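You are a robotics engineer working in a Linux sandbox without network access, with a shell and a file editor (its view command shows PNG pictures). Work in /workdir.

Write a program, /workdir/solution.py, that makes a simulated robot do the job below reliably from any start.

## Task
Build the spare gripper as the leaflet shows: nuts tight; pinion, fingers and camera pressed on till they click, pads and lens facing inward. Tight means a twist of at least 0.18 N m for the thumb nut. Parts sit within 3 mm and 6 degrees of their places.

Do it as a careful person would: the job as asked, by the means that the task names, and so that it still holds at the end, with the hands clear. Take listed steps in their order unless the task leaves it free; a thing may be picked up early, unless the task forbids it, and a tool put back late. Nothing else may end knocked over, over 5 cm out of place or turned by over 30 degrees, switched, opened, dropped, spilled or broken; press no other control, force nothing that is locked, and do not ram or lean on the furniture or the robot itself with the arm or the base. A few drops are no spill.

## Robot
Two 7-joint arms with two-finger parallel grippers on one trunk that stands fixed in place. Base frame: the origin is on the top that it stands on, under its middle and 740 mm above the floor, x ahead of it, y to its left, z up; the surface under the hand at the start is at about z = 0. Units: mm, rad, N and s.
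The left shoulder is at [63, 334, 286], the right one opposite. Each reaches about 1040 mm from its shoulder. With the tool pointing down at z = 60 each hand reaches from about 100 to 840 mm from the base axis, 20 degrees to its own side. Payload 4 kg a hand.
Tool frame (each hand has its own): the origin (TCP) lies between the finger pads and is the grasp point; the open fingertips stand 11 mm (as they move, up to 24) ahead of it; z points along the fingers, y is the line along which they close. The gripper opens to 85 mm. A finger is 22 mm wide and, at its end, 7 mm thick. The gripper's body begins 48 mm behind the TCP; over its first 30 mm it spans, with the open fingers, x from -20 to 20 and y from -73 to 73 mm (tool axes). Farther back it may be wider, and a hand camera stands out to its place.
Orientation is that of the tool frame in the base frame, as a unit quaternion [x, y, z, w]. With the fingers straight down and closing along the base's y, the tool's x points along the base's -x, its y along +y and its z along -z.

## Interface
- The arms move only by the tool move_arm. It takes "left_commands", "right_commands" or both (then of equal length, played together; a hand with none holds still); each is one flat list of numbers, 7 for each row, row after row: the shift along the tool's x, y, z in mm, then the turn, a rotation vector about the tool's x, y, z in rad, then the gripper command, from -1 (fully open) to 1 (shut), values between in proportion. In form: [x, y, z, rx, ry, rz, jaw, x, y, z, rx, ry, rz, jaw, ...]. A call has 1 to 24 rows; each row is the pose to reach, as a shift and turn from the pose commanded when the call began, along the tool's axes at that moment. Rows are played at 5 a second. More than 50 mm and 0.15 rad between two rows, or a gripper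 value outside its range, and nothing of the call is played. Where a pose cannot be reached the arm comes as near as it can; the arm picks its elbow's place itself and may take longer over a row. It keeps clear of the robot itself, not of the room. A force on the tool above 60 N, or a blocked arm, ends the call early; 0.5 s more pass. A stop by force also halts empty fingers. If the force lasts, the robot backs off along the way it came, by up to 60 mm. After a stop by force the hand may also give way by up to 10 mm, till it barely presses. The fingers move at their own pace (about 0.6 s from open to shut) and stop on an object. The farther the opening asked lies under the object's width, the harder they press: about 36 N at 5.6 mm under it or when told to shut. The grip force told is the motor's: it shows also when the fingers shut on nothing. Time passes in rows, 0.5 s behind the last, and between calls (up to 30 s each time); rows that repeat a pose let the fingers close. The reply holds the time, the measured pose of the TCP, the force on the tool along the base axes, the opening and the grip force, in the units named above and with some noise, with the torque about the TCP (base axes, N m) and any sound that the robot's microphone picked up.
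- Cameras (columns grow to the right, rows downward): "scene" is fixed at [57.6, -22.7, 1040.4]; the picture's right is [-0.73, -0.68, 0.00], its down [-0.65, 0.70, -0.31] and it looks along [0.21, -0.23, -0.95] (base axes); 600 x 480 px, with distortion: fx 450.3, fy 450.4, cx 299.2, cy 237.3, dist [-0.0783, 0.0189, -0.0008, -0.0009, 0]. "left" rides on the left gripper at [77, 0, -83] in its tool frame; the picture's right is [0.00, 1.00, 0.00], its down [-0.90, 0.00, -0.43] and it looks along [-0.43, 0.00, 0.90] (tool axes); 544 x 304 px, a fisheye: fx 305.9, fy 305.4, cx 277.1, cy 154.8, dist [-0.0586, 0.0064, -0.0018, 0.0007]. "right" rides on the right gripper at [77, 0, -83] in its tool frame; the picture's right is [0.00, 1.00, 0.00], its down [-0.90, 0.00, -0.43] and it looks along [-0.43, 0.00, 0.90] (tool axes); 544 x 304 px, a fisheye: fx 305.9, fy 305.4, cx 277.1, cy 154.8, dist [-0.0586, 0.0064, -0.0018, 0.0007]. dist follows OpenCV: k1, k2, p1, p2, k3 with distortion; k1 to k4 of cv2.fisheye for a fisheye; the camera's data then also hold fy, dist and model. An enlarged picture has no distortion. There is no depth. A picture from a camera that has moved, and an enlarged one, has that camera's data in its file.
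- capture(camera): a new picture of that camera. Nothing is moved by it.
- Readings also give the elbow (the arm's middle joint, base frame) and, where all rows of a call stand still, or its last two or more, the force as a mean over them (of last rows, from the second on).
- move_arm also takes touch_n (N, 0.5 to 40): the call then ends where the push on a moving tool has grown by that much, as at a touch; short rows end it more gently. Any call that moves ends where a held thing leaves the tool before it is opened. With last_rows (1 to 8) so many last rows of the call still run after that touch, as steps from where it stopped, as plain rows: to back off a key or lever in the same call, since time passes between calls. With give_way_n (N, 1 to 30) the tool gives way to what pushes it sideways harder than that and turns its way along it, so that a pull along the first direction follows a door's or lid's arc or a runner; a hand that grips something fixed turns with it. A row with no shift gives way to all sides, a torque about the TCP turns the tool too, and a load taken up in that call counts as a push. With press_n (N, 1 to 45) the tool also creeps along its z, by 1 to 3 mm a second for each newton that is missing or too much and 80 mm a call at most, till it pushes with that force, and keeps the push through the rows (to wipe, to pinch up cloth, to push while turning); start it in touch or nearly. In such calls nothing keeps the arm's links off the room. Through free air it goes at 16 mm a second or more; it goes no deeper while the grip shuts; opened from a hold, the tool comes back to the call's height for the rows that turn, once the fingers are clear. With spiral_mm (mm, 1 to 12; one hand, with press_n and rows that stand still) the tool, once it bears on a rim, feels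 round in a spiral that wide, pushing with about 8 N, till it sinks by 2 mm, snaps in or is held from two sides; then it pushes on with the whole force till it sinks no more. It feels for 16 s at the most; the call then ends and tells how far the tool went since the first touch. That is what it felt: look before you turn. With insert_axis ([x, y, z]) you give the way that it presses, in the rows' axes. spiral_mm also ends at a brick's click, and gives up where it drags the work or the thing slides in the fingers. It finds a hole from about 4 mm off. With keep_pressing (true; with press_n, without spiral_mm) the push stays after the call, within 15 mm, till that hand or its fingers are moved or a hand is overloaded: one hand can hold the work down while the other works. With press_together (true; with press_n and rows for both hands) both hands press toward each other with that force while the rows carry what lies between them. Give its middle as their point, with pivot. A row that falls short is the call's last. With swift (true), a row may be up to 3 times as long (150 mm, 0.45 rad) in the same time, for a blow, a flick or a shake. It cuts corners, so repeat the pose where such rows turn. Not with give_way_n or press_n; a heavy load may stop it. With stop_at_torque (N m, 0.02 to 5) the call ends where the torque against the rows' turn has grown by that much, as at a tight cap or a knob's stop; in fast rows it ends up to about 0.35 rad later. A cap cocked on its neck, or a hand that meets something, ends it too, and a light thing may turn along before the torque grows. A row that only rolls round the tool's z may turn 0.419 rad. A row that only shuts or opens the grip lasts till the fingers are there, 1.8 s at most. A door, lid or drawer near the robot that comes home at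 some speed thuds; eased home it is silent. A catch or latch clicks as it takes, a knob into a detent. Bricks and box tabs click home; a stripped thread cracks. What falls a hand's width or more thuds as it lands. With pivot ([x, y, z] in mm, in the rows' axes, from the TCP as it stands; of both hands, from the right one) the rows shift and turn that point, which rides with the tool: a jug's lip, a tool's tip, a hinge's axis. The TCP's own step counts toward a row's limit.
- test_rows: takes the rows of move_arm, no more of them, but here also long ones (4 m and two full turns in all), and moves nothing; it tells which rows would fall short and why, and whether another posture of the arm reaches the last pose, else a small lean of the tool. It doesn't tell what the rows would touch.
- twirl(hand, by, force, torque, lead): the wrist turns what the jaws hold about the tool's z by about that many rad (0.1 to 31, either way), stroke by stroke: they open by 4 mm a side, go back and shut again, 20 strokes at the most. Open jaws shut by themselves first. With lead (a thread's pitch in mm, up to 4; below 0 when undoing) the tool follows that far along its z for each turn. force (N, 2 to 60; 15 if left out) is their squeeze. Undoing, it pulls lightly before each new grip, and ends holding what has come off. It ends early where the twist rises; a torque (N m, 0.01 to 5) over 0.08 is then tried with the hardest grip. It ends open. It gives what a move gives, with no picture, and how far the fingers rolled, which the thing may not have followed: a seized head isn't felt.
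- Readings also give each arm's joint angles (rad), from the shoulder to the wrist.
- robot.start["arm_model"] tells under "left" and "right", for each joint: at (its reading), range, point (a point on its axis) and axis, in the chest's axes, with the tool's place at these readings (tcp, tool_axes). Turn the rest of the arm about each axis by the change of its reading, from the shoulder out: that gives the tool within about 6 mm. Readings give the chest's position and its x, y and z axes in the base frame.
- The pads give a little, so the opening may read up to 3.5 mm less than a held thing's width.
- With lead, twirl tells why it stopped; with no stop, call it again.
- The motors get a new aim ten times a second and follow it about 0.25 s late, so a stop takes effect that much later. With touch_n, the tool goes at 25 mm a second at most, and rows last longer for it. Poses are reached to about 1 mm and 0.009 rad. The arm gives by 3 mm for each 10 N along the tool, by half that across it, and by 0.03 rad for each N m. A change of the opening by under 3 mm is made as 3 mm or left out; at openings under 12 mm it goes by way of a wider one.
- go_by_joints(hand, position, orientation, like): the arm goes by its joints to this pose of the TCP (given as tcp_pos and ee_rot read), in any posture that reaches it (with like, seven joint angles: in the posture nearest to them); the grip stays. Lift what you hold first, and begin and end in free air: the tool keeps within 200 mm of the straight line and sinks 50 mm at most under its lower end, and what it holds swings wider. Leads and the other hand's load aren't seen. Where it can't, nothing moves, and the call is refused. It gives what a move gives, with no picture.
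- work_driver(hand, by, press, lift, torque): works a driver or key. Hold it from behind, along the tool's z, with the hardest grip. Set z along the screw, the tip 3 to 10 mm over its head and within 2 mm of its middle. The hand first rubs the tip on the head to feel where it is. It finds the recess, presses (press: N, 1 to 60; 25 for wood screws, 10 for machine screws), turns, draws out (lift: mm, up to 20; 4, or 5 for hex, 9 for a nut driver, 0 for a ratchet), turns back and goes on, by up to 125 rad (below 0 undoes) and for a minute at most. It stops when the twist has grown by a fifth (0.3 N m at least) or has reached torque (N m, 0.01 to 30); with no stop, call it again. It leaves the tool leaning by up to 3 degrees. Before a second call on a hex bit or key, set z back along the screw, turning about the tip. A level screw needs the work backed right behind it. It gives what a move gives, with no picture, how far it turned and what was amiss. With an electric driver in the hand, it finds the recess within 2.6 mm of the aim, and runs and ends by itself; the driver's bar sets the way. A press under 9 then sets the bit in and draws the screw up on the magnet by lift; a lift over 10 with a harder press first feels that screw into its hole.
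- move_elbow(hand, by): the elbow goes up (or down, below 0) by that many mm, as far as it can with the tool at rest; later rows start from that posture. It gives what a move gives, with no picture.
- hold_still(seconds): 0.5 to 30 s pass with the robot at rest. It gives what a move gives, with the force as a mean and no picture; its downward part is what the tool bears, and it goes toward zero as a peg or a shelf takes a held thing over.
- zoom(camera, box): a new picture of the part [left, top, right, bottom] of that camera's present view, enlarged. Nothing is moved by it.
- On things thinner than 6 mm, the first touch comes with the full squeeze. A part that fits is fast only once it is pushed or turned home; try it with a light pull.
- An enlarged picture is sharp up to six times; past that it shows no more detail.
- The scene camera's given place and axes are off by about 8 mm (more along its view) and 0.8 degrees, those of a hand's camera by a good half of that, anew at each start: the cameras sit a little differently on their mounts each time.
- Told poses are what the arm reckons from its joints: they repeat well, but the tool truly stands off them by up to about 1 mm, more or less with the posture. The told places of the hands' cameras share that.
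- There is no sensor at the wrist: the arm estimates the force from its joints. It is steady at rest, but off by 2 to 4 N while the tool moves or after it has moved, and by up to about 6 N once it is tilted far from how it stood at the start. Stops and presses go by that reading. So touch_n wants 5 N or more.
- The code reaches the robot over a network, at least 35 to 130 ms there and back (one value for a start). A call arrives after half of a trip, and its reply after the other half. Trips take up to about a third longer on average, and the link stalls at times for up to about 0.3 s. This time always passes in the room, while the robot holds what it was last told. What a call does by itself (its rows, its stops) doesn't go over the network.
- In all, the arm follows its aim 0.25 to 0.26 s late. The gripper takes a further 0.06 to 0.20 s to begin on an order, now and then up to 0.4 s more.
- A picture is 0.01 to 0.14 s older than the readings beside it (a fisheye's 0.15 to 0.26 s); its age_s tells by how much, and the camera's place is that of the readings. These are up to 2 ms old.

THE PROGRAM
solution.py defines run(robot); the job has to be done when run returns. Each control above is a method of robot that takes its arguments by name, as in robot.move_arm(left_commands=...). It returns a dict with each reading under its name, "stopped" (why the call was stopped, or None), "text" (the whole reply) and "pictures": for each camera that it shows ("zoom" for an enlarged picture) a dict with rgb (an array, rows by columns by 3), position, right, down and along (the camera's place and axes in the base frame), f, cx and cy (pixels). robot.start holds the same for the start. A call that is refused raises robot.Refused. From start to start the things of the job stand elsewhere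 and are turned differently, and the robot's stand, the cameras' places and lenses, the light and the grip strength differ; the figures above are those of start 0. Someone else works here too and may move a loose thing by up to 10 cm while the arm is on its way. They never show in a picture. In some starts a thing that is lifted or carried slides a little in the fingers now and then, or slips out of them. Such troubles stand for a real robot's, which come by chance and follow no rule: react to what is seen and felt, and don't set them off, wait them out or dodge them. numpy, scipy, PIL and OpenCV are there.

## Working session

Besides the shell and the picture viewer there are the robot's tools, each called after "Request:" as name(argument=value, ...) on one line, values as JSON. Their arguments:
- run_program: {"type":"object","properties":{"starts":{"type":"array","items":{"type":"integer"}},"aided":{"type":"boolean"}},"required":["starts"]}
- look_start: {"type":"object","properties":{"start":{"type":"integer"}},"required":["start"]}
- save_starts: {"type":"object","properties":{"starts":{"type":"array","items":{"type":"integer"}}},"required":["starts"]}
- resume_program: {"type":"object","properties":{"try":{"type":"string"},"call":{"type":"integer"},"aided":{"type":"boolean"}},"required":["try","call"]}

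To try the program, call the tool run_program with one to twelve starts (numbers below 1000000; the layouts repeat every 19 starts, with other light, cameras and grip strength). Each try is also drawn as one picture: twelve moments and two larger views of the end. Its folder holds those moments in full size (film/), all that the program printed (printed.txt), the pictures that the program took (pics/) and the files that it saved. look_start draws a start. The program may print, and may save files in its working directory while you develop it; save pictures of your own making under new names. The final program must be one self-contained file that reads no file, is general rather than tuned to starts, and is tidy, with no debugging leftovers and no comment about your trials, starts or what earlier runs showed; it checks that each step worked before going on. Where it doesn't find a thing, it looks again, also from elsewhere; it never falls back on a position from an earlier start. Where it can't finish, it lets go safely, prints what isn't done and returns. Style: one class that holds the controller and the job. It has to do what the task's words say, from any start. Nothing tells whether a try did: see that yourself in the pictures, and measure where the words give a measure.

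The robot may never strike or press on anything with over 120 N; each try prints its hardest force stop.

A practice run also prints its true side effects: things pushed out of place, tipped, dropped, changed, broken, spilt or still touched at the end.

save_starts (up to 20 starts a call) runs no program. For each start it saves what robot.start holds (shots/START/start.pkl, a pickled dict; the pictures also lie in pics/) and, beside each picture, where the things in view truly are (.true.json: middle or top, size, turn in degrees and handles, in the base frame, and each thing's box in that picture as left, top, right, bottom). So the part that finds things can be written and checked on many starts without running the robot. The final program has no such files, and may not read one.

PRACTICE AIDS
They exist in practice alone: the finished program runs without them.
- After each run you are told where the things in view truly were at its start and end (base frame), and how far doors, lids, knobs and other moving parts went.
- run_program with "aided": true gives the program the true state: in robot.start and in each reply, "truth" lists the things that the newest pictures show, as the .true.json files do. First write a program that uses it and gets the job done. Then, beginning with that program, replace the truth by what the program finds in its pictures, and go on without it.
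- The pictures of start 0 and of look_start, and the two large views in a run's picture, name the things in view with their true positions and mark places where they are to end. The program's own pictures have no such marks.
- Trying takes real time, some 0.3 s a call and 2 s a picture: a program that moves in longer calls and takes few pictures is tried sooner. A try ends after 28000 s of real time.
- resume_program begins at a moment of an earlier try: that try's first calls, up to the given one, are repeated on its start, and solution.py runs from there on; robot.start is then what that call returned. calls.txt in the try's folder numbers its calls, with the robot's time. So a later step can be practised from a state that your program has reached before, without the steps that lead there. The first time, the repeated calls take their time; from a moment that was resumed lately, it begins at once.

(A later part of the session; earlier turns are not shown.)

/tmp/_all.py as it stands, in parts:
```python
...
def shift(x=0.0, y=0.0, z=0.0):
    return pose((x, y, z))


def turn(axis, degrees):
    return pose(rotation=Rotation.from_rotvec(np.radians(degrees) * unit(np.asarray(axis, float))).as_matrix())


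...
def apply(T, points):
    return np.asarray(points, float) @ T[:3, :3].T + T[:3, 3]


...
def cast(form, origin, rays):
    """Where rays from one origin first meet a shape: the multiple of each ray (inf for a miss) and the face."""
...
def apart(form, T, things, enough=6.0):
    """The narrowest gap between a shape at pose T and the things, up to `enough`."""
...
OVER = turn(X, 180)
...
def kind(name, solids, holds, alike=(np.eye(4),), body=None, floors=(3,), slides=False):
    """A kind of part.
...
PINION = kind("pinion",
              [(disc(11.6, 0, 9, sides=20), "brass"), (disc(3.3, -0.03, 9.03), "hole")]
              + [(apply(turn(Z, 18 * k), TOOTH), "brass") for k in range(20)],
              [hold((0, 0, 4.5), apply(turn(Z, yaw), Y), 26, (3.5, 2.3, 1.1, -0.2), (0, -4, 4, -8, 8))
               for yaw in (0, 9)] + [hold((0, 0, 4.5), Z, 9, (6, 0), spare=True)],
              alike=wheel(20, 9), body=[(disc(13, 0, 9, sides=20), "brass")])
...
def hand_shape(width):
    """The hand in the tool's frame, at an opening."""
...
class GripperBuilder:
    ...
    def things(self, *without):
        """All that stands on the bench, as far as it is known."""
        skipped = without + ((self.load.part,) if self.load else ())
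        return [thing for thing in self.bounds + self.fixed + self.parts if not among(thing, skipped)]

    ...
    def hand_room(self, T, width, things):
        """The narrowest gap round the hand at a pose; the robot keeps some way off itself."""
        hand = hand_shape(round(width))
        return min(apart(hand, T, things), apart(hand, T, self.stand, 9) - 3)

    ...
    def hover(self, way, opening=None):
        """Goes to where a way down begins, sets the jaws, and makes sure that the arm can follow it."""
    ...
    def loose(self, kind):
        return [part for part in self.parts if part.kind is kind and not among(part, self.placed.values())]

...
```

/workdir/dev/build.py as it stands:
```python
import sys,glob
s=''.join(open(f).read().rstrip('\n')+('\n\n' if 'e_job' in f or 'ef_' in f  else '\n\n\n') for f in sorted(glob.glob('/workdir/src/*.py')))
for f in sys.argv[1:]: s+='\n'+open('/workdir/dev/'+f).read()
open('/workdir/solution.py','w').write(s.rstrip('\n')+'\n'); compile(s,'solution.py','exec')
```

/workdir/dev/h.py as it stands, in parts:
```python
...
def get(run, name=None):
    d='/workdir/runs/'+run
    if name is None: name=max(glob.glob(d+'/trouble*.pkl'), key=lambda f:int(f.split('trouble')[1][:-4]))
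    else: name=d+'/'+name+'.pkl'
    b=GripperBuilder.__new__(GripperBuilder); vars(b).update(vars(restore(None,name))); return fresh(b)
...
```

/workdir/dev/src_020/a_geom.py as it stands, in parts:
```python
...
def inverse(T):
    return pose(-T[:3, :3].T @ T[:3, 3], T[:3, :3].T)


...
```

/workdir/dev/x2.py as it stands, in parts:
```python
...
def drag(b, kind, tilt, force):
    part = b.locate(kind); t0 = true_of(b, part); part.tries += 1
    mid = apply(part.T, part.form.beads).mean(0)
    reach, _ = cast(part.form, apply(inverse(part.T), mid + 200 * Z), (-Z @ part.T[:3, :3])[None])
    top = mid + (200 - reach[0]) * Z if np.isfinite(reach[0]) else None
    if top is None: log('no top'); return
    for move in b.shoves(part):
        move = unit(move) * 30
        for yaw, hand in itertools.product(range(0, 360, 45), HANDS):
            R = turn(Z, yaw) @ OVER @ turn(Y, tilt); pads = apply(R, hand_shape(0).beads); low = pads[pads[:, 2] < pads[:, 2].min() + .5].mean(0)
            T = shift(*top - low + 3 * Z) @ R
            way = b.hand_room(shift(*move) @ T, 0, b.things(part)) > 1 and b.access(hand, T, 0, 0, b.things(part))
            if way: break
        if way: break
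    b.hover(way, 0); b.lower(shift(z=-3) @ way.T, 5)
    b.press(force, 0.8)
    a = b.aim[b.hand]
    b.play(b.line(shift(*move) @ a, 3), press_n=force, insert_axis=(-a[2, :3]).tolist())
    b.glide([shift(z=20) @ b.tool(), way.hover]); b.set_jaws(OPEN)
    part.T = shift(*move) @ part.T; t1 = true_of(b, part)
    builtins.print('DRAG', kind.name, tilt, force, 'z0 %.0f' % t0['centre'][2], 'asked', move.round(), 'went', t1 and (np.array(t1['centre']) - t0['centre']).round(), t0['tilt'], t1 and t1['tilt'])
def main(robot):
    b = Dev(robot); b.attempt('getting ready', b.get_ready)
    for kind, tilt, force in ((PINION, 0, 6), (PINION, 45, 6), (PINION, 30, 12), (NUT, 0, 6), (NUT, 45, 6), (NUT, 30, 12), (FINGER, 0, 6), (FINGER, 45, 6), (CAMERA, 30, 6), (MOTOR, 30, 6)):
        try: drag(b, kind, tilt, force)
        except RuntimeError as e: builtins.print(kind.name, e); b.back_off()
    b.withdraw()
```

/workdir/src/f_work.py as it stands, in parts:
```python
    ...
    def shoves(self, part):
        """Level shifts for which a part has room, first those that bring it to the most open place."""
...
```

```bash
cd /workdir; cat src/b_models.py; cat dev/x4.py; cat dev/h.py; cat /tmp/t11.py; cat /tmp/t10.py; cat dev/mc.py
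```

```text
# ---------------------------------------------------------------- the kit
# The housing's frame: origin on the table under the motor's axis, x along the racks, y toward the bracket.

HALF = turn(Z, 180)
OVER = turn(X, 180)


def moved(T, solids):
    return [(apply(T, corners), paint) for corners, paint in solids]


def doubled(solids):
    """Solids together with their copies half a turn round z."""
    return solids + moved(HALF, solids)


def hold(centre, across, width, depths, skews=(0,), spare=False):
    """A place to grip: the axis that the jaws close along, and how far their tips may lie past and beside a centre."""
    ahead = -Z if across[2] == 0 else X
    return Record(T=pose(centre, np.c_[np.cross(across, ahead), across, ahead]), width=width, spare=spare,
                  offsets=[(rank, skew, depth) for rank, depth in enumerate(depths) for skew in skews])


def kind(name, solids, holds, alike=(np.eye(4),), body=None, floors=(3,), slides=False):
    """A kind of part.

    alike lists the turns that leave it the same, body is a plainer shape for keeping clear, and floors are the
    heights that it may lie at: on the bench, or in a stand of its own. Some kinds slide along x once they are fitted.
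    Its flips are the half turns that leave its first solid the same, so that they are easily mistaken for it.
    """
    form = shape(body or solids)
    counts = np.ceil((form.high - form.low) / 29)
    cell = (form.high - form.low) / counts
    balls = form.low + cell * (np.array(list(np.ndindex(*counts.astype(int)))) + 0.5)
    centre = shift(*solids[0][0].mean(0))
    flips = [centre @ turn(axis, 180) @ inverse(centre) for axis in (X, Y, Z)]
    return Record(name=name, look=shape(solids), paint=solids[0][1], form=form, holds=holds, alike=list(alike),
                  flips=[flip for flip in flips if not any(np.allclose(flip, same, atol=0.01) for same in alike)],
                  balls=balls, ball_radius=np.linalg.norm(cell) / 2, top=(0, 0, form.high[2]),
                  period=360 / sum(same[2, 2] > 0 for same in alike), floors=floors, slides=slides)


def wheel(count, height):
    return [turn(Z, 360 * k / count) @ flip for flip in (np.eye(4), shift(z=height) @ OVER) for k in range(count)]


STUD_X, SOCKET_Y, MAT_TOP = 74.1, 60.1, 6.0
HOUSING = shape([(c, "metal") for c in (
    box(-94.6, 94.6, -49.3, 74.1, MAT_TOP, 18), box(-22.9, 22.9, -28, 28, 18, 23.6),
    box(-17.9, -12.5, 51.2, 69.1, 18, 41.6), box(12.5, 17.9, 51.2, 69.1, 18, 41.6),
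    box(-12.5, 12.5, 51.2, 55.7, 18, 41.6), box(-12.5, 12.5, 64.5, 69.1, 18, 41.6))] + doubled([(c, "metal") for c in (
        box(22.9, 86, -28, 28, 18, 61.8), box(48.8, 86, -28, 28, 61.8, 72), box(22.5, 49.9, 24, 28, 61.8, 72, top=1),
        box(22.5, 49.9, -28, -24, 61.8, 72, top=1), box(22.5, 49.9, -13, -7.55, 61.8, 69, top=1),
        box(-22.9, 22.9, 15.5, 20.6, 23.6, 30.5, top=1), lathe([(3, 72), (3, 86.2), (2, 87.2)], x=STUD_X))]))

MOTOR = kind("motor",
             [(box(-22, 22, -15, 15, 0, 35.2, foot=1.5, steep=1.5), "dark"), (disc(7.1, 35.2, 38.2), "steel"),
              (lathe([(3, 38.2), (3, 45), (2, 46.4)]), "steel")]
             + doubled([(box(-17.1, 17.1, 15, 15.05, 13.3, 25.6), "label")]),
             [hold((x, 0, 24), Y, 30, (9, 3)) for x in (0, -9, 9)] + [hold((0, 0, 20), X, 44, (9, 3))]
             + [hold((19, 0, 17.6), Z, 35.2, (9, 3), spare=True)],
             alike=[np.eye(4), HALF])
TOOTH = np.array([[x, y, z] for z in (0, 9) for x, y in ((11.3, -1.46), (11.3, 1.46), (13.27, 0.54), (13.27, -0.54))])
PINION = kind("pinion",
              [(disc(11.6, 0, 9, sides=20), "brass"), (disc(3.3, -0.03, 9.03), "hole")]
              + [(apply(turn(Z, 18 * k), TOOTH), "brass") for k in range(20)],
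              [hold((0, 0, 4.5), apply(turn(Z, yaw), Y), 26, (3.5, 2.3, 1.1, -0.2), (0, -4, 4, -8, 8))
               for yaw in (0, 9)] + [hold((0, 0, 4.5), Z, 9, (6, 0), spare=True)],
              alike=wheel(20, 9), body=[(disc(13, 0, 9, sides=20), "brass")])
RACK = kind("rack",
            [(box(-8, 76.1, -23.6, -13.2, 0, 9.1, foot=1), "cream"),
             (box(-8, 8.1, -14.2, 7.1, 0, 9.1, foot=1), "cream"),
             (box(-6, 6, -6, 6, 9.1, 32.1, top=1.45, steep=1.6), "cream")],
            [hold((0, 0, 21), axis, 12, (9, 6, 3)) for axis in (Y, X)]
            + [hold((36, -17.7, 4.5), Y, 11.6, (3.3, 2, 0.5, -1), (0, -7, 7))]
            + [hold((0, -1, 4.5), X, 16.1, (6, 3, 0), (0, -4, 4), spare=True),
               hold((0, -8.2, 4.5), Y, 30.7, (3.3, 1), spare=True),
               hold((30, -18.4, 4.5), Z, 9.1, (4, 1), (0, -12, 12), spare=True)],
            slides=True)
COVER = kind("cover",
             [(box(-86, 86, -27.8, 27.8, 0, 5), "dark")]
             + doubled([(disc(3.8, -0.03, 5.03, x=STUD_X), "hole"), (box(20.4, 47.7, -7.3, 7.3, -0.03, 5.03), "hole")]),
             [hold((0, 0, 2.5), Y, 56, (7, 4, 1.2, -0.5))],
             alike=wheel(2, 5), floors=(18, 3))
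NUT = kind("nut",
           [(disc(13.1, 5, 16, sides=12), "steel"), (disc(7, 0, 5), "steel"), (disc(3.3, -0.03, 16.03), "hole")],
           [hold((0, 0, 9), apply(turn(Z, 15), Y), 25.2, (6.5, 4.5, 2.5, 0.5)),
            hold((0, 0, 8), Z, 16, (6, 2), spare=True)],
           alike=wheel(12, 16)[:12])
FINGER = kind("finger",
              [(box(-10.9, 10.9, -10.9, 10.9, 0, 20.8), "orange"), (box(8.9, 11.7, -8.4, 8.4, 36.3, 66.6), "dark"),
               (np.array(slab(-10.85, 8.9, -8.6, 8.6, 20.8) + slab(2.1, 8.9, -8.6, 8.6, 67.7)), "orange"),
               (box(-6.4, 6.4, -6.4, 6.4, -0.03, 1), "hole")],
              [hold((3, 0, 46), Y, 17.7, (13, 6))] + [hold((0, 0, 13), axis, 22, (7, 4, 1)) for axis in (X, Y)],
              slides=True)
BRACKET = kind("bracket",
               [(box(-12, 12, -4, 4, 0, 65), "blue"), (box(-6, 6, -4, 4, 65, 75, top=1.15, steep=1.6), "blue")],
               [hold((0, 0, 52), X, 24, (12, 2.8, 1.5, 0), (0, -4, 4, -7, 7)), hold((0, 0, 52), Y, 8, (12,)),
                hold((0, 0, 25), X, 24, (2.8, 1.5, 0), spare=True), hold((0, 0, 35), Y, 8, (6,), spare=True)],
               alike=[np.eye(4), HALF], floors=(9, 3))
CAMERA = kind("camera",
              [(box(-18.9, 18.9, -11.9, 11.9, 0, 29.9), "grey"), (box(-6.4, 6.4, -4.4, 4.4, -0.03, 1), "hole"),
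               (apply(shift(z=18) @ turn(X, 90), disc(9, 11.9, 17, sides=24)), "dark")],
              [hold((0, 0, 16), X, 38, (9, 4)), hold((0, 0, 15), Z, 30, (9, 4))])

KINDS = {k.name: k for k in (MOTOR, PINION, RACK, COVER, NUT, FINGER, BRACKET, CAMERA)}


@lru_cache(maxsize=None)
def rests(name):
    """The poses in which a kind of part can lie on a level top, with its middle over the origin."""
    kind, found = KINDS[name], []
    solids = [corners for corners, paint in kind.form.solids if paint != "hole"]
    corners = np.concatenate(solids)
    centre = np.average([c.mean(0) for c in solids], 0, [ConvexHull(c).volume for c in solids])
    for plane in sorted(ConvexHull(corners).equations, key=lambda plane: plane[2]):
        T = aligning(plane[:3], -Z)
        points = apply(T, corners)
        foot = ConvexHull(points[points[:, 2] < points[:, 2].min() + 0.1, :2], qhull_options="QJ")
        steady = (foot.equations @ np.r_[apply(T, centre)[:2], 1]).max() < -0.7
        if steady and all(angle(same[:3, :3] @ plane[:3], -P[2, :3]) > 8 for P in found for same in kind.alike):
            found.append(shift(*-apply(T, kind.form.middle)[:2], -points[:, 2].min()) @ T)
    return found


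def spins(kind):
    """Turns from which to begin a fit: a wheel's teeth or flats may stand anywhere between two like turns."""
    return [turn(Z, kind.period * k / 3) for k in range(3 if len(kind.alike) > 4 else 1)]


def nearest_alike(kind, T, wanted):
    """The same pose of a part, named so that it lies nearest to a wanted one."""
    return max((T @ same for same in kind.alike), key=lambda P: np.trace(P[:3, :3].T @ wanted[:3, :3]))


def step(name, part, seat, entry, caught, on=None, button=None, thread=0.0):
    """A step of the leaflet.

    The seat is given in the frame of the housing, or of the part of the step named by `on`. The part meets its
    guides `entry` over the seat, and they hold it from `caught` on. It is clicked home by a push on its `button`,
    or screwed down by `thread`.
    """
    return Record(name=name, kind=part, seat=seat, entry=entry, caught=caught, on=on, button=button, thread=thread)


STEPS = [step("motor", MOTOR, shift(z=24), 48, 4.5),
         step("pinion", PINION, shift(z=38.4), 9, 4.5, "motor", (0, 0, 9)),
         step("first rack", RACK, shift(-34, 0, 62), 11, 5),
         step("second rack", RACK, HALF @ shift(-34, 0, 62), 11, 5),
         step("cover", COVER, shift(z=72), 22, 8),
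         step("first nut", NUT, shift(STUD_X, 0, 77), 5, 2.8, thread=6),
         step("second nut", NUT, shift(-STUD_X, 0, 77), 5, 2.8, thread=6),
         step("first finger", FINGER, shift(z=16), 16, 9, "first rack", (5.5, 0, 67.6)),
         step("second finger", FINGER, shift(z=16), 16, 9, "second rack", (5.5, 0, 67.6)),
         step("bracket", BRACKET, shift(0, SOCKET_Y, 22), 20, 11),
         step("camera", CAMERA, shift(z=65), 10, 5, "bracket", (0, 0, 30))]

# The bench round the housing, as (x0, x1, y0, y1): its top, the kit's mat and the mat of the kit next to it.
TABLE, MAT, NEXT_MAT = (-1200, 565, -337, 563), (-290, 290, -87, 133), (-950, -330, -85, 133)
FLOORS = [shape([(c, "bench")]) for c in (box(*TABLE, -60, 0), box(*MAT, 0, MAT_TOP), box(*NEXT_MAT, 0, MAT_TOP))]
WALLS = [shape([(c, "wall")]) for c in (box(-1200, 760, 550, 750, 0, 1500), box(560, 760, -900, 750, 0, 1500))]
RAILS = shape([(box(x, x + 10, 73, 127, MAT_TOP, 17.5), "bench") for x in (135, 235)])
FITTINGS = [shape([(c, "bench")]) for c in (
    box(222, 258, 7.5, 33.5, MAT_TOP, 24), box(-377, -347, -79, 128, 0, 24), box(-367, -358, -73, 123, 0, 151),
    box(-950, -377, -85, 133, 0, 45), box(-835, -405, 350, 560, 0, 270))]
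LEAFLET = shape([(np.array(slab(-210, 210, -97, 97, 0) + slab(-210, 210, 36, 42, 266)), "paper")])
ROUND_LEAFLET = shape([(np.array(slab(-218, 218, -102, 105, 0) + slab(-218, 218, 31, 50, 272)), "paper")])


# ---------------------------------------------------------------- the robot's shape

def tip(width):
    """How far the fingertips stand ahead of the TCP at an opening."""
    return np.sqrt(57.15 ** 2 - (width / 2 - 5.5) ** 2) - 32.8


def pad_solids(width):
    rim = [(s * x, z + tip(width)) for x, z in ((11, -37.5), (11, -3), (10.1, -0.9), (8, 0)) for s in (1, -1)]
    return [(np.array([[x, width / 2 + y, z] for y in sides for x, z in rim]), paint)
            for sides, paint in (((0, 1.55), "dark"), ((1.55, 6.6), "steel"))]


@lru_cache(maxsize=None)
def hand_shape(width):
    """The hand in the tool's frame, at an opening."""
    y, z, out = width / 2, tip(width), 63 + width / 8.5
    links = slab(-14, 14, y + 2, y + 18, z - 38) + slab(-14, 14, y + 2, y + 31, z - 44)
    links += slab(-19, 19, 10, out, -65) + slab(-19, 19, 10, out, -88)
    return shape(doubled(pad_solids(width) + [(box(-7.5, 7.5, y + 6, y + 13.5, z - 40, z - 6), "dark"),
                                              (np.array(links), "dark")])
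                 + [(c, "dark") for c in (box(-20, 20, -40, 40, -100, -46), disc(40, -230, -85, sides=10),
                                          box(-56, -32, -18, 18, -118, -80), box(30, 97, -15, 15, -140, -78),
                                          box(35, 80, -46, 46, -165, -138))])


MAST = [shape([(c, "robot") for c in solids]) for solids in (
    [disc(52, 0, 48), box(-34, 34, -34, 34, 47, 89), box(-82, 73, -27, 27, 88, 108), disc(35, 88, 120, x=-82)],
    [np.r_[lathe([(20, 100)], sides=8), lathe([(20, 980)], x=-218, sides=8)]], [box(-260, 120, -70, 70, 960, 1150)])]
PEDESTAL = shape([(disc(50, 0, 215, sides=12), "robot"), (disc(64, 215, 340, sides=12), "robot")])
LIMB = shape([(lathe([(30, -58), (62, -24), (62, 24), (30, 58)], sides=8), "robot")])
CAMERA_TURN = Rotation.from_euler("xyz", (-25.5, 0, 90), degrees=True).as_matrix()
CAMERA_PLACE = pose((77, 0, -82.5), CAMERA_TURN)


def main(robot):
    b = restore(robot, '/workdir/runs/027_start57/trouble713.pkl')
    b.now.update(robot.start)
    b.attempt('second finger', b.do, STEPS[8])
    log([(t['name'], b.H(t['centre'])) for t in b.now['truth'] if 'finger' in t['name']])
# offline harness: python -i dev/h.py or exec
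import os, sys, subprocess, glob, json
os.chdir('/tmp')
_s=''.join(open(f).read().rstrip('\n')+('\n\n' if 'e_job' in f or 'ef_' in f  else '\n\n\n') for f in sorted(glob.glob('/workdir/src/*.py')))
open('/tmp/_all.py','w').write(_s+open('/workdir/dev/devrun.py').read())
exec(compile(open('/tmp/_all.py').read(),'/tmp/_all.py','exec'))
from PIL import Image
def fresh(b):
    b.stand = [Record(form=form, T=np.eye(4)) for form in MAST] + [Record(form=PEDESTAL, T=shift(*arm.shoulder[:2])) for arm in b.arms.values()]
    lf=[t for t in b.fixed if t.form.high[2]==272]; H=b.housing
    frame=b.fixed[1].T
    b.fixed=[H]+[Record(form=form, T=frame) for form in FITTINGS + [RAILS]]+lf
    b.floors=[Record(form=form, T=frame) for form in FLOORS]; b.way=getattr(b,'way',None)
    b.bounds=[Record(form=form, T=frame) for form in WALLS]+[t for t in b.bounds if t.form.high[2]==270]
    return b
def get(run, name=None):
    d='/workdir/runs/'+run
    if name is None: name=max(glob.glob(d+'/trouble*.pkl'), key=lambda f:int(f.split('trouble')[1][:-4]))
    else: name=d+'/'+name+'.pkl'
    b=GripperBuilder.__new__(GripperBuilder); vars(b).update(vars(restore(None,name))); return fresh(b)
def load_v(f):
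    d=pickle.load(open(f,'rb')); v=Record(**d); v.name=f
    v.image=cv2.GaussianBlur(np.log(v.rgb.astype(np.float32)+12),(0,0),0.7); v.blinds=[(hand_shape(round(v.width)),v.tool)]; return v
def wire(view, items, sc=1, gam=.6, col=(0,255,0)):
    im=(255*(view.rgb/255.)**gam).astype('uint8')
    if sc!=1: im=cv2.resize(im,None,fx=sc,fy=sc,interpolation=cv2.INTER_CUBIC)
    for form,T in items:
        m=outline(form,T,view,spacing=3)
        if len(m.points):
            for p in project(view,apply(T,m.points)):
                q=np.round((p+.5)*sc-.5).astype(int); im[q[1],q[0]]=col
    return im
def mont(ims,cols,out='/tmp/m.png'):
    h=max(i.shape[0] for i in ims); w=max(i.shape[1] for i in ims)
    W=np.zeros((h*((len(ims)+cols-1)//cols),w*cols,3),'uint8')
    for k,i in enumerate(ims): W[(k//cols)*h:(k//cols)*h+i.shape[0],(k%cols)*w:(k%cols)*w+i.shape[1]]=i
    Image.fromarray(W).save(out)
def topmap(b, centre=(0,0), half=480, px=480, extra=()):
    sc=px/2/half; im=np.full((px,px,3),255,'uint8'); Hi=inverse(b.site)
    def P(p): q=apply(Hi,p); return np.c_[(q[:,0]-centre[0])*sc+px/2,(centre[1]-q[:,1])*sc+px/2].astype(np.int32)
    for grp,col in ((b.floors,(200,200,200)),(b.bounds,(150,150,150)),(b.fixed,(0,0,0)),(b.stand[:2]+b.stand[3:],(255,0,0)),(b.parts,(0,0,255)),(extra,(0,160,0))):
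        for t in grp:
            for c,_ in t.form.solids: cv2.polylines(im,[cv2.convexHull(P(apply(t.T,c)))],True,col,1)
            if hasattr(t,'kind'): cv2.putText(im,t.kind.name[:3],tuple(int(v) for v in P(t.T[None,:3,3])[0]),0,.35,(0,90,200),1)
    return im
nm=__name__; __name__='x'
exec(open('/workdir/dev/mc.py').read())
__name__=nm
def job3(a):
    run,n,k=a
    b=get(run,'noplan%d'%n); b.failed=[]
    p=max(b.loose(KINDS[k]),key=lambda p:p.tries); txt='%s %d %s %s'%(run,n,k,apply(inverse(b.site)@p.T,p.form.middle).round(1))
    for n in range(3):
        if can_take(b,p): return txt+' ok'
        t=time.process_time()
        for i,m in enumerate(b.shoves(p)):
            w=b.way_behind(p,m)
            if w: break
        else: return txt+' NOWAY %.0fs'%(time.process_time()-t)
        txt+=' #%d %s lean %.0f %.0fs'%(i,(m@b.site[:3,:3]).round(),lean(w.T),time.process_time()-t)
        p.T=shift(*m)@p.T
    return txt+' STILL'
if __name__=='__main__':
    with Pool(2) as p:
        for r in p.imap(job3,[('034_start119',211,'motor'),('034_start123',194,'pinion'),('034_start123',209,'pinion'),('034_start123',228,'pinion'),('034_start128',286,'rack'),('034_start124',624,'finger')]): builtins.print(r,flush=True)
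nm=__name__; __name__='x'
exec(open('/workdir/dev/mc.py').read())
__name__=nm
def job3(ro):
    (k,si,T,ok,t),o=ro; b,p=state(k,si); p.T=T; txt='%d %s %s at %s:'%(k,STEPS[si].name,(T[2,:3]*10).round(),apply(inverse(b.site)@T,p.form.middle).round())
    for n in range(3):
        t=time.process_time()
        for i,m in enumerate(b.shoves(p)):
            w=b.way_behind(p,m)
            if w: break
        else: return txt+' NOWAY %.0fs'%(time.process_time()-t)
        txt+=' #%d %.0fmm lean %.0f %.0fs'%(i,np.linalg.norm(m),lean(w.T),time.process_time()-t)
        p.T=shift(*m)@p.T
        if p.kind is COVER or can_take(b,p): return txt+' ok'
    return txt+' STILL'
if __name__=='__main__':
    F=[ro for ro in pickle.load(open('/tmp/mc2.pkl','rb')) if not ro[1][0]]
    F=[f for f in F if f[0][1]!=4]+[f for f in F if f[0][1]==4][:4]
    with Pool(2) as p:
        for r in p.imap(job3,F): builtins.print(r,flush=True)
exec(open('/workdir/dev/h.py').read())
import re
from multiprocessing import Pool
by={}
for f in sorted(glob.glob('/workdir/runs/03[014]*/getting_ready.pkl')):
    s=int(re.search(r'start(\d+)',f).group(1)); by[s%19]=f.split('/')[-2]
def state(k,si):
    b=get(by[k],'getting_ready'); b.failed=[]; b.shunned=[]
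    for st in STEPS[:si]:
        part=b.loose(st.kind)[0]; part.T=b.seat_of(st); b.placed[st.name]=part
    return b,b.loose(STEPS[si].kind)[0]
def drop(b,part,rng):
    Hi=inverse(b.site); p0=apply(Hi,apply(part.T,part.form.middle))[:2]; things=b.things(part)+b.stand
    def at(xy,R):
        z=MAT_TOP if max(inset(MAT,*xy),inset(NEXT_MAT,*xy))>0 else 0
        T=b.site@shift(*xy,z)@R
        return T, apart(part.form,shift(z=1.5)@T,things+b.floors,1)>0
    while 1:
        R=rests(part.kind.name); R=turn(Z,rng.uniform(0,360))@R[rng.integers(len(R))]
        xy=p0*(1 if rng.random()<.55 else rng.uniform(0,1))+rng.normal(size=2)*20
        T,ok=at(xy,R)
        if not ok: continue
        d=unit(rng.normal(size=2))
        for _ in range(int(rng.exponential(35)/2)):
            T2,ok=at(xy+2*d,R)
            if not ok: break
            xy=xy+2*d; T=T2
        if inset(TABLE,*xy)>10: return T
def can_take(b,part):
    G=grips(part.kind.name); ups=(part.T@np.array(part.kind.alike))[:,2,:3]
    le=np.degrees(np.arccos(np.clip(-ups@np.array([g.T[:3,2] for g in G]).T,-1,1))).min(0)
    for n in np.argsort(le):
        if le[n]>MOST_LEAN: break
        for h in HANDS:
            if b.ways(h,part,G[n],part.T,True,TAKE_WEIGHT): return True
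    return False
def job(a):
    k,si,n=a; rng=np.random.default_rng(k*1000+si*50+n); b,part=state(k,si); part.T=drop(b,part,rng); t=time.process_time()
    return k,si,part.T,can_take(b,part),time.process_time()-t
if __name__=='__main__':
    J=[(k,si,n) for n in range(int(sys.argv[1])) for k in sorted(by) for si in range(11)]
    with Pool(2) as p: R=p.map(job,J,4)
    pickle.dump(R,open('/tmp/mc.pkl','wb'))
    for si,st in enumerate(STEPS):
        r=[x for x in R if x[1]==si]; builtins.print(st.name,len(r),sum(not x[3] for x in r),'%.1f'%max(x[4] for x in r))
```

```bash
cd /workdir; ls runs | tail -5; d=runs/$(ls runs | tail -1); cat $d/printed.txt | tail -20; tail -20 $d/log.txt; ls $d | head -30; grep -n "def cast" -A22 src/a_geom.py src/c_vision.py; grep -n "def apart" -A16 src/*.py
```

```text
034_start126
034_start127
034_start128
034_start129
035_start5
#107 Traceback (most recent call last):
  File "solution.py", line 2230, in run
    try: main(robot)
         ~~~~^^^^^^^
  File "solution.py", line 2263, in main
    try: drag(b, kind, tilt, force)
         ~~~~^^^^^^^^^^^^^^^^^^^^^^
  File "solution.py", line 2253, in drag
    b.hover(way, 0); b.lower(shift(z=-3) @ way.T, 5)
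    ~~~~~~~^^^^^^^^
  File "solution.py", line 1466, in hover
    self.failed.append((way.hand, way.T))
                        ^^^^^^^^
AttributeError: 'numpy.bool' object has no attribute 'hand'

NOT A RUNTIME ERROR
                        ^^^^^^^^
AttributeError: 'numpy.bool' object has no attribute 'hand'

Traceback (most recent call last):
  File "solution.py", line 2230, in run
    try: main(robot)
         ~~~~^^^^^^^
  File "solution.py", line 2263, in main
    try: drag(b, kind, tilt, force)
         ~~~~^^^^^^^^^^^^^^^^^^^^^^
  File "solution.py", line 2253, in drag
    b.hover(way, 0); b.lower(shift(z=-3) @ way.T, 5)
    ~~~~~~~^^^^^^^^
  File "solution.py", line 1466, in hover
    self.failed.append((way.hand, way.T))
                        ^^^^^^^^
AttributeError: 'numpy.bool' object has no attribute 'hand'

SAVED trouble107 call 107
real 231.55 52.20
calls.txt
f001_0_housing.jpg
f001_0_housing.v
f001_1_housing.jpg
f001_1_housing.v
f002_wide.jpg
f002_wide.v
f003_0_ident.jpg
f003_0_ident.v
f004_0_ident.jpg
f004_0_ident.v
f005_0_ident.jpg
f005_0_ident.v
f006_0_ident.jpg
f006_0_ident.v
f007_0_ident.jpg
f007_0_ident.v
f008_wide.jpg
f008_wide.v
f009_0_ident.jpg
f009_0_ident.v
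f010_0_ident.jpg
f010_0_ident.v
f011_0_ident.jpg
f011_0_ident.v
f012_0_ident.jpg
f012_0_ident.v
f013_0_ident.jpg
f013_0_ident.v
f014_wide.jpg
src/a_geom.py:128:def cast(form, origin, rays):
src/a_geom.py-129-    """Where rays from one origin first meet a shape: the multiple of each ray (inf for a miss) and the face."""
src/a_geom.py-130-    slope = (rays @ form.planes[:, :3].T).astype(np.float32)
src/a_geom.py-131-    slope[np.abs(slope) < 1e-7] = 1e-7
src/a_geom.py-132-    t = -(form.planes[:, :3] @ origin + form.planes[:, 3]).astype(np.float32) / slope
src/a_geom.py-133-    entering = np.where(slope < 0, t, -np.inf)
src/a_geom.py-134-    enter = np.maximum.reduceat(entering, form.starts, axis=1)
src/a_geom.py-135-    leave = np.minimum.reduceat(np.where(slope > 0, t, np.inf), form.starts, axis=1)
src/a_geom.py-136-    enter[(enter > leave) | (enter <= 0)] = np.inf
src/a_geom.py-137-    first, reach = enter.argmin(1), enter.min(1)
src/a_geom.py-138-    owner = np.searchsorted(form.starts, np.arange(len(form.planes)), side="right") - 1
src/a_geom.py-139-    return reach, np.where(owner == first[:, None], entering, -np.inf).argmax(1)
src/a_geom.py-140-
src/a_geom.py-141-
src/a_geom.py-142-def clearance(form, T, points, enough):
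src/a_geom.py-143-    """How far points lie outside of a shape at pose T, at least; negative inside, and rough beyond `enough`."""
src/a_geom.py-144-    local = (points - T[:3, 3]) @ T[:3, :3]
src/a_geom.py-145-    room = np.sqrt(np.maximum(np.abs(local - form.middle) - (form.high - form.middle), 0) ** 2 @ np.ones(3))
src/a_geom.py-146-    near = room < enough
src/a_geom.py-147-    if near.any():
src/a_geom.py-148-        heights = form.planes[:, :3] @ local[near].T + form.planes[:, 3:]
src/a_geom.py-149-        faces = np.maximum.reduceat(heights, form.starts, axis=0).min(0)
src/a_geom.py-150-        room[near] = np.where(room[near] > 0, np.maximum(room[near], faces), faces)
src/a_geom.py:154:def apart(form, T, things, enough=6.0):
src/a_geom.py-155-    """The narrowest gap between a shape at pose T and the things, up to `enough`."""
src/a_geom.py-156-    least, beads, middle = enough, apply(T, form.beads), apply(T, [form.middle])
src/a_geom.py-157-    for thing in things:
src/a_geom.py-158-        if clearance(thing.form, thing.T, middle, 0)[0] < form.radius:
src/a_geom.py-159-            least = min(least, clearance(thing.form, thing.T, beads, enough).min(),
src/a_geom.py-160-                        clearance(form, T, apply(thing.T, thing.form.beads), enough).min())
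src/a_geom.py-161-    return least
```

```bash
cd /workdir; export OMP_NUM_THREADS=1 OPENBLAS_NUM_THREADS=1; cat > /tmp/t12.py <<'E'
exec(open('/workdir/dev/h.py').read())
b=get('035_start5'); part=b.loose(PINION)[0]
print=builtins.print
mid = apply(part.T, part.form.beads).mean(0); print(mid, apply(inverse(b.site),mid))
reach, _ = cast(part.form, apply(inverse(part.T), mid + 200 * Z), (-Z @ part.T[:3, :3])[None]); print(reach)
top = mid + (200 - reach[0]) * Z
M=b.shoves(part); print(len(M))
R = turn(Z, 0) @ OVER @ turn(Y, 0); pads = apply(R, hand_shape(0).beads); low = pads[pads[:, 2] < pads[:, 2].min() + .5].mean(0); print(low)
T = shift(*top - low + 3 * Z) @ R; print(T, b.hand_room(T,0,b.things(part)))
E
python /tmp/t12.py
```

```text
[  59.31 -413.66    5.62] [ -56.46 -127.51    5.73]
[195.5]
72
[  0.    -0.01 -24.1 ]
[[   1.      0.      0.     59.31]
 [   0.     -1.     -0.   -413.65]
 [   0.      0.     -1.     37.22]
 [   0.      0.      0.      1.  ]] -31.169876338056724
```

```bash
cd /workdir; export OMP_NUM_THREADS=1 OPENBLAS_NUM_THREADS=1; cat >> /tmp/t12.py <<'E'
for t in b.things(part)+b.stand: print(getattr(t,'kind',Record(name='')).name, apart(hand_shape(0),T,[t]), t.form.low,t.form.high)
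E
python /tmp/t12.py
```

```text
[  59.31 -413.66    5.62] [ -56.46 -127.51    5.73]
[195.5]
72
[  0.    -0.01 -24.1 ]
[[   1.      0.      0.     59.31]
 [   0.     -1.     -0.   -413.65]
 [   0.      0.     -1.     37.22]
 [   0.      0.      0.      1.  ]] -31.169876338056724
 6.0 [-1200.   550.     0.] [ 760.  750. 1500.]
 6.0 [ 560. -900.    0.] [ 760.  750. 1500.]
 6.0 [-94.6 -49.3   6. ] [94.6 74.1 87.2]
 6.0 [222.    7.5   6. ] [258.   33.5  24. ]
 6.0 [-377.  -79.    0.] [-347.  128.   24.]
 6.0 [-367.  -73.    0.] [-358.  123.  151.]
 6.0 [-950.  -85.    0.] [-377.  133.   45.]
 6.0 [-835.  350.    0.] [-405.  560.  270.]
 6.0 [135.  73.   6.] [245.  127.   17.5]
 6.0 [-218 -102    0] [218 105 272]
finger 6.0 [-10.9  -10.9   -0.03] [11.7 10.9 67.7]
nut 6.0 [-13.1  -13.1   -0.03] [13.1  13.1  16.03]
finger 6.0 [-10.9  -10.9   -0.03] [11.7 10.9 67.7]
rack 6.0 [ -8.  -23.6   0. ] [76.1  7.1 32.1]
nut 6.0 [-13.1  -13.1   -0.03] [13.1  13.1  16.03]
cover 6.0 [-86.   -27.8   -0.03] [86.   27.8   5.03]
camera 6.0 [-18.9  -17.    -0.03] [18.9 11.9 29.9]
bracket 6.0 [-12.  -4.   0.] [12.  4. 75.]
rack 6.0 [ -8.  -23.6   0. ] [76.1  7.1 32.1]
cover 6.0 [-86.   -27.8   -0.03] [86.   27.8   5.03]
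motor 6.0 [-22.   -15.05   0.  ] [22.   15.05 46.4 ]
 6.0 [-117.  -52.    0.] [ 73.  52. 120.]
 6.0 [-238.  -20.  100.] [ 20.  20. 980.]
 6.0 [-260.  -70.  960.] [ 120.   70. 1150.]
 6.0 [-64. -64.   0.] [ 64.  64. 340.]
 -28.169876338056724 [-64. -64.   0.] [ 64.  64. 340.]
```

```bash
cd /workdir; python - <<'E'
s=open('dev/x2.py').read()
s=s.replace("    b.hover(way, 0); b.lower","    if not way: builtins.print('no way', kind.name, tilt); return\n    b.hover(way, 0); b.lower")
s=s.replace("for move in b.shoves(part):","for move in b.shoves(part)[:12]:")
s=s.replace("((PINION, 0, 6), (PINION, 45, 6), (PINION, 30, 12),","((PINION, 45, 6), (PINION, 30, 12), (PINION, 0, 6),")
open('dev/x2.py','w').write(s)
E
python dev/build.py devrun.py x2.py
```

```text
(no output)
```

Request:
run_program(starts=[5], aided=true)

```text
start 5: the program ran to its end; ended at 501 s after 259 calls; force stops 0; side effects: none; picture: runs/036_start5/film.png
truly, at the start (base frame, mm): servo motor middle [225.0, -158.0, 29.0], turned -106.0 degrees; toothed rack middle [381.0, -181.0, 16.0], turned -80.0 degrees; toothed rack middle [359.0, -470.0, 17.0], turned -45.0 degrees; slotted cover middle [267.0, -669.0, 21.0], turned -98.0 degrees; camera bracket middle [207.0, -710.0, 47.0], turned -90.0 degrees; thumb nut middle [378.0, -322.0, 8.0], turned -86.0 degrees; gripper finger middle [-4.0, -667.0, 10.0], turned -7.0 degrees; thumb nut middle [22.0, -503.0, 8.0], turned -150.0 degrees; gripper finger middle [172.0, -303.0, 16.0], turned 154.0 degrees; brass pinion middle [59.0, -413.0, 5.0], turned -27.0 degrees; wrist camera middle [376.0, -590.0, 15.0], turned -91.0 degrees; stand leaflet middle [641.0, 150.0, 133.0], turned -90.0 degrees; small peg board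 middle [212.0, -109.0, 79.0], turned 180.0 degrees; hexagon plug middle [251.0, -62.0, 18.0], turned -90.0 degrees; hexagon plug middle [251.0, -2.0, 18.0], turned -90.0 degrees; gripper housing middle [199.0, -470.0, 47.0], turned -90.0 degrees
truly, at the end (base frame, mm): servo motor middle [218.0, -160.0, 29.0], turned -104.0 degrees; toothed rack middle [381.0, -181.0, 16.0], turned -80.0 degrees; slotted cover middle [267.0, -669.0, 21.0], turned -98.0 degrees; camera bracket middle [207.0, -710.0, 47.0], turned -90.0 degrees; thumb nut middle [350.0, -314.0, 8.0], turned -86.0 degrees; gripper finger middle [21.0, -652.0, 10.0], turned -7.0 degrees; thumb nut middle [26.0, -503.0, 8.0], turned -148.0 degrees; gripper finger middle [172.0, -303.0, 16.0], turned 154.0 degrees; brass pinion middle [66.0, -469.0, 5.0], turned -27.0 degrees; wrist camera middle [368.0, -561.0, 15.0], turned -91.0 degrees; stand gusset middle [262.0, 415.0, 59.0], turned -90.0 degrees; stand gusset middle [152.0, 415.0, 59.0], turned -90.0 degrees; stand upright middle [215.0, 363.0, 13.0], turned -90.0 degrees; stand upright middle [210.0, 304.0, 13.0], turned -90.0 degrees; stand foot middle [196.0, 150.0, 21.0], turned -90.0 degrees
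DRAG pinion 45 6 z0 5 asked [  8. -29.   0.] went [  7. -28.   0.] 0 0
DRAG pinion 30 12 z0 5 asked [  0. -30.   0.] went [  0. -28.   0.] 0 0
no way pinion 0
no way nut 0
DRAG nut 45 6 z0 8 asked [-29.   8.   0.] went [-28.   8.   0.] 0 0
DRAG nut 30 12 z0 8 asked [-26. -15.   0.] went [4. 0. 0.] 0 0
DRAG finger 0 6 z0 10 asked [26. 15.  0.] went [25. 15.  0.] 92 92
DRAG finger 45 6 z0 16 asked [21. 21.  0.] went [0. 0. 0.] 92 92
DRAG camera 30 6 z0 15 asked [-8. 29.  0.] went [-8. 29.  0.] 0 0
DRAG motor 30 6 z0 29 asked [ 15. -26.   0.] went [-7. -2.  0.] 0 18
```

```bash
cd /workdir; grep -v "^fit\|^ident\|^survey" runs/036_start5/log.txt | awk '/LOCATED/{n++} n>=1' | cut -c1-260 | grep -v go_by | grep -v "hold_\|test_" | head -120
```

```text
LOCATED pinion [ -56.41 -127.92    5.48] tilt 0 TRUE [-0.2  0.6 -0.3] tilt 0
  #97 179.70 move_ r  [ -47.27 -128.13   91.36] lean 45 F [-0.3, -1.5, 0.0] M [-0.03, 0.12, 0.28] w 0.00 g 30.00  
  #99 181.10 move_ r  [ -47.37 -128.11   42.66] lean 45 F [-0.8, -1.5, 1.3] M [-0.01, 0.02, 0.12] w 0.00 g 29.70  
  #100 182.50 move_ r {'touch_n': 6} [ -47.17 -128.21   33.76] lean 45 F [-0.2, -1.6, 2.2] M [0.0, 0.09, 0.25] w 0.00 g 28.00  stopped in row 3 (right hand): TOUCH
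left [-0.02 -0.25  0.24]
  #101 183.80 move_ r {'press_n': 6} [ -47.17 -128.21   33.76] lean 45 F [0.0, -1.5, 4.4] M [0.0, 0.1, 0.25] w 0.00 g 28.10  
left [-0.02 -0.25  0.24]
  #102 186.40 move_ r {'press_n': 6} [ -20.16 -121.15   33.57] lean 45 F [-2.0, 3.1, 5.3] M [0.03, 0.2, 0.12] w 0.00 g 27.60  
  #103 187.50 move_ r  [ -45.47 -126.73   89.16] lean 44 F [-0.6, -1.6, -0.4] M [0.09, -0.02, 0.0] w 0.00 g 30.40  
  #104 188.90 move_ r  [ -45.47 -126.93   89.06] lean 45 F [-0.5, -1.4, -0.3] M [0.06, 0.03, 0.0] w 84.80 g 0.10  
LOCATED pinion [ -28.86 -120.58    5.63] tilt 0 TRUE [-0.6  0.1 -0.5] tilt 0
  #115 224.50 move_ r  [ -26.06 -123.08  138.06] lean 30 F [0.0, -1.1, -0.5] M [0.25, 0.12, 0.14] w 0.00 g 29.20  
  #117 226.50 move_ r  [ -26.46 -122.95   44.26] lean 30 F [-0.2, -0.9, 0.5] M [0.18, 0.22, 0.21] w 0.00 g 29.10  
  #118 227.90 move_ r {'touch_n': 6} [ -26.16 -123.04   35.26] lean 30 F [-0.9, -0.8, 1.0] M [0.09, 0.08, 0.19] w 0.00 g 29.00  stopped in row 3 (right hand): TOUCH
left [-0.11  0.38  0.13]
  #119 229.20 move_ r {'press_n': 12} [ -26.16 -123.04   35.16] lean 30 F [-0.7, -2.0, 10.6] M [0.11, 0.04, 0.18] w 0.00 g 27.60  
left [-0.11  0.38  0.03]
  #120 232.00 move_ r {'press_n': 12} [   1.83 -123.59   35.26] lean 30 F [-2.4, 1.9, 13.0] M [0.03, 0.16, 0.24] w 0.00 g 28.00  
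  #121 233.60 move_ r  [ -24.76 -123.38  134.56] lean 30 F [-0.8, -1.9, -1.3] M [0.25, 0.06, 0.1] w 0.00 g 29.50  
  #122 234.90 move_ r  [ -24.67 -123.48  134.36] lean 30 F [-0.9, -1.9, -1.2] M [0.31, 0.1, 0.12] w 85.20 g 0.00  
LOCATED pinion [  -0.71 -121.45    5.48] tilt 0 TRUE [ 0.3  0.3 -0.3] tilt 0
LOCATED nut [  32.88 -164.57    8.04] tilt 0 TRUE [-0.7 -0.1  0.1] tilt 0
LOCATED nut [-147.28  191.23    8.43] tilt 0 TRUE [-0.2  0.2 -0.1] tilt 0
  #151 293.10 move_ r  [-138.14  190.92   97.78] lean 45 F [-0.2, -2.3, 1.0] M [0.0, 0.02, 0.28] w 0.00 g 30.40  
  #153 294.50 move_ r  [-137.94  191.34   48.88] lean 45 F [-1.9, -1.0, 1.7] M [-0.11, -0.03, 0.11] w 0.00 g 30.40  
  #154 295.90 move_ r {'touch_n': 6} [-138.14  191.04   40.98] lean 45 F [-1.3, -1.4, 2.2] M [-0.14, 0.05, 0.06] w 0.00 g 27.40  stopped in row 3 (right hand): TOUCH
left [-0.12 -0.15  0.98]
  #155 297.20 move_ r {'press_n': 6} [-138.04  191.04   40.88] lean 45 F [-1.4, -1.4, 6.4] M [-0.09, 0.05, 0.06] w 0.00 g 27.60  
left [-0.02 -0.15  0.88]
  #156 300.10 move_ r {'press_n': 6} [-146.19  163.05   40.87] lean 45 F [2.5, -1.6, 4.8] M [0.29, 0.02, 0.19] w 0.00 g 28.40  
  #157 301.30 move_ r  [-138.04  190.52   95.68] lean 45 F [-1.5, -1.3, -0.3] M [0.22, -0.09, -0.14] w 0.00 g 30.30  
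  #158 302.80 move_ r  [-137.84  190.72   95.88] lean 45 F [-1.4, -1.2, -0.5] M [0.23, -0.13, -0.15] w 85.20 g 0.00  
LOCATED nut [  32.81 -164.64    8.05] tilt 0 TRUE [-0.6 -0.2  0.1] tilt 0
  #171 331.90 move_ r  [  32.76 -168.37   98.95] lean 30 F [-1.1, -1.6, -0.2] M [0.12, 0.15, 0.28] w 0.00 g 30.50  
  #173 333.30 move_ r  [  32.56 -168.55   50.05] lean 30 F [0.3, -1.0, 0.6] M [0.03, 0.13, 0.21] w 0.00 g 30.50  
  #174 334.60 move_ r {'touch_n': 6} [  32.66 -168.65   42.25] lean 30 F [-1.1, -0.1, 2.3] M [0.03, 0.22, 0.01] w 0.00 g 27.80  stopped in row 3 (right hand): TOUCH
left [-0.14 -0.01  1.17]
  #175 336.00 move_ r {'press_n': 12} [  32.66 -168.45   42.15] lean 30 F [-1.5, -0.3, 11.2] M [0.03, 0.2, 0.03] w 0.00 g 28.10  
left [-0.14  0.19  1.07]
  #176 338.50 move_ r {'press_n': 12} [  47.42 -194.26   28.74] lean 30 F [0.5, -0.8, 0.7] M [0.17, 0.37, 0.15] w 0.00 g 30.70  
  #177 339.90 move_ r  [  33.16 -169.47   99.25] lean 30 F [0.1, -0.3, -1.8] M [-0.02, 0.13, 0.22] w 0.00 g 30.10  
  #178 341.20 move_ r  [  33.26 -169.47   98.95] lean 30 F [0.1, 0.1, -1.8] M [-0.1, 0.12, 0.22] w 84.80 g 0.10  
LOCATED finger [ 196.18 -191.61   10.9 ] tilt 92 TRUE [ 0.1 -0.7 -0.8] tilt 92
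  #188 364.80 move_ r  [ 191.73 -188.63  101.24] lean 0 F [0.7, -0.1, 0.5] M [0.02, 0.18, 0.05] w 0.00 g 30.80  
  #190 366.10 move_ r  [ 191.63 -188.21   52.64] lean 0 F [-0.2, -1.1, 0.8] M [0.23, 0.09, 0.22] w 0.00 g 30.70  
  #191 367.60 move_ r {'touch_n': 6} [ 192.53 -188.51   43.64] lean 0 F [-0.1, -0.4, 1.3] M [0.07, 0.15, 0.11] w 0.00 g 30.90  stopped in row 3 (right hand): TOUCH
left [ 0.55  0.03 -0.16]
  #192 369.00 move_ r {'press_n': 6} [ 192.53 -188.51   43.64] lean 0 F [0.0, 0.4, 6.0] M [0.12, 0.14, 0.12] w 0.00 g 30.90  
left [ 0.55  0.03 -0.16]
  #193 371.50 move_ r {'press_n': 6} [ 178.47 -163.39   43.85] lean 0 F [-2.9, -1.9, 4.6] M [0.12, -0.04, 0.0] w 0.00 g 30.60  
  #194 372.70 move_ r  [ 189.93 -187.23   99.44] lean 0 F [0.4, -0.5, -0.8] M [-0.01, 0.29, 0.06] w 0.00 g 31.10  
  #195 374.10 move_ r  [ 190.23 -188.03   99.14] lean 0 F [0.7, -0.4, -0.4] M [-0.02, 0.23, 0.07] w 85.20 g 0.10  
LOCATED finger [-166.64  -14.58   16.39] tilt 93 TRUE [-0.3  0.1 -0.2] tilt 92
  #206 394.20 move_ r  [-157.58  -12.45  106.31] lean 45 F [-1.0, -0.1, -0.6] M [-0.13, -0.13, -0.02] w 0.00 g 27.50  
  #208 395.60 move_ r  [-157.58  -12.33   57.31] lean 45 F [-0.6, -0.7, 1.0] M [-0.08, -0.21, 0.02] w 0.00 g 27.90  
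  #209 397.00 move_ r {'touch_n': 6} [-157.38  -12.33   50.61] lean 45 F [-0.1, -1.2, 1.8] M [0.01, -0.24, 0.11] w 0.00 g 27.50  stopped in row 3 (right hand): TOUCH
left [-0.24  0.02  1.89]
  #210 398.30 move_ r {'press_n': 6} [-157.28  -12.23   50.51] lean 45 F [0.0, -1.1, 4.5] M [0.03, -0.24, 0.12] w 0.00 g 27.70  
left [-0.14  0.12  1.79]
  #211 401.10 move_ r {'press_n': 6} [-179.05    8.81   46.91] lean 45 F [-0.6, -2.8, 0.5] M [0.18, -0.34, 0.04] w 0.00 g 27.10  
  #212 402.40 move_ r  [-155.98  -12.56  107.51] lean 45 F [0.2, -0.3, -0.8] M [-0.09, 0.06, 0.04] w 0.00 g 27.40  
  #213 403.80 move_ r  [-156.08  -12.56  107.31] lean 45 F [0.1, -0.2, -0.8] M [-0.08, 0.05, 0.05] w 85.20 g 0.10  
LOCATED camera [120.46 188.7   15.16] tilt 0 TRUE [-0.1 -0.1  0.1] tilt 0
  #225 428.10 move_ r  [120.34 182.18 113.38] lean 30 F [0.5, -0.3, 0.2] M [-0.13, 0.34, 0.23] w 0.00 g 27.90  
  #227 429.50 move_ r  [119.94 181.8   63.48] lean 30 F [-0.7, -0.5, 1.3] M [0.01, 0.24, 0.28] w 0.00 g 28.30  
  #228 430.90 move_ r {'touch_n': 6} [120.64 181.7   56.48] lean 30 F [-0.9, -0.5, 1.3] M [0.02, 0.32, 0.06] w 0.00 g 28.10  stopped in row 3 (right hand): TOUCH
left [ 0.26 -0.14  1.36]
  #229 432.20 move_ r {'press_n': 6} [120.74 182.    56.48] lean 30 F [-1.4, -0.6, 5.8] M [0.08, 0.32, 0.07] w 0.00 g 28.50  
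left [0.36 0.16 1.36]
  #230 435.00 move_ r {'press_n': 6} [ 93.83 175.25  56.17] lean 30 F [0.8, -4.2, 5.5] M [0.19, 0.03, 0.21] w 0.00 g 28.10  
  #231 436.30 move_ r  [118.54 180.89 111.58] lean 30 F [-0.7, 1.7, -0.1] M [-0.22, 0.1, -0.19] w 0.00 g 27.80  
  #232 437.80 move_ r  [118.74 180.99 110.38] lean 30 F [-0.4, 0.8, 0.2] M [-0.09, 0.17, -0.07] w 85.20 g 0.00  
LOCATED motor [-311.62   38.49   30.05] tilt 0 TRUE [-0.2  0.1 -0.8] tilt 0
  #248 481.50 move_ l  [-307.9    38.79  136.12] lean 30 F [0.0, 1.4, 0.3] M [-0.22, 0.05, 0.07] w 0.00 g 30.80  
  #250 482.90 move_ l  [-308.7    38.91   87.12] lean 30 F [-0.1, 0.2, 0.6] M [0.21, 0.0, 0.11] w 0.00 g 30.20  
  #251 484.00 move_ l {'touch_n': 6} [-307.79   39.21   78.22] lean 30 F [-0.7, 0.8, 4.7] M [0.13, -0.14, -0.03] w 0.00 g 27.90  
left [ 0.12  0.21 -0.03]
  #252 485.40 move_ l {'press_n': 6} [-307.79   39.51   78.12] lean 30 F [-1.3, 1.9, 4.9] M [0.16, -0.11, -0.01] w 0.00 g 28.00  
left [ 0.12  0.51 -0.13]
  #253 488.00 move_ l {'press_n': 6} [-281.47   54.07   67.33] lean 30 F [-1.6, 1.1, 4.5] M [0.27, -0.23, -0.09] w 0.00 g 30.40  
  #254 489.40 move_ l  [-308.4    38.39  133.12] lean 30 F [0.0, 0.4, -0.9] M [0.11, 0.0, 0.2] w 0.00 g 30.80  
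  #255 490.90 move_ l  [-308.7    38.89  133.12] lean 30 F [-0.5, 0.2, -0.5] M [0.02, 0.03, 0.09] w 85.20 g 0.10  
FINAL motor [-310.    31.9  -18. ]/18 pinion [  -1.2 -120.6  -61.7]/0 1rack [  0.2 180.7 -60.8]/14 2rack [  0.3 164.2 -60.8]/14 cover [199.1  80.1 -53.3]/0 1nut [ -41.4 -160.6  -76.8]/0 2nut [-81.6 163.7 -76.7]/0 1finger [-133.4  -14.3  -95.6]/92 2finger [-200
real 464.65 57.24
```

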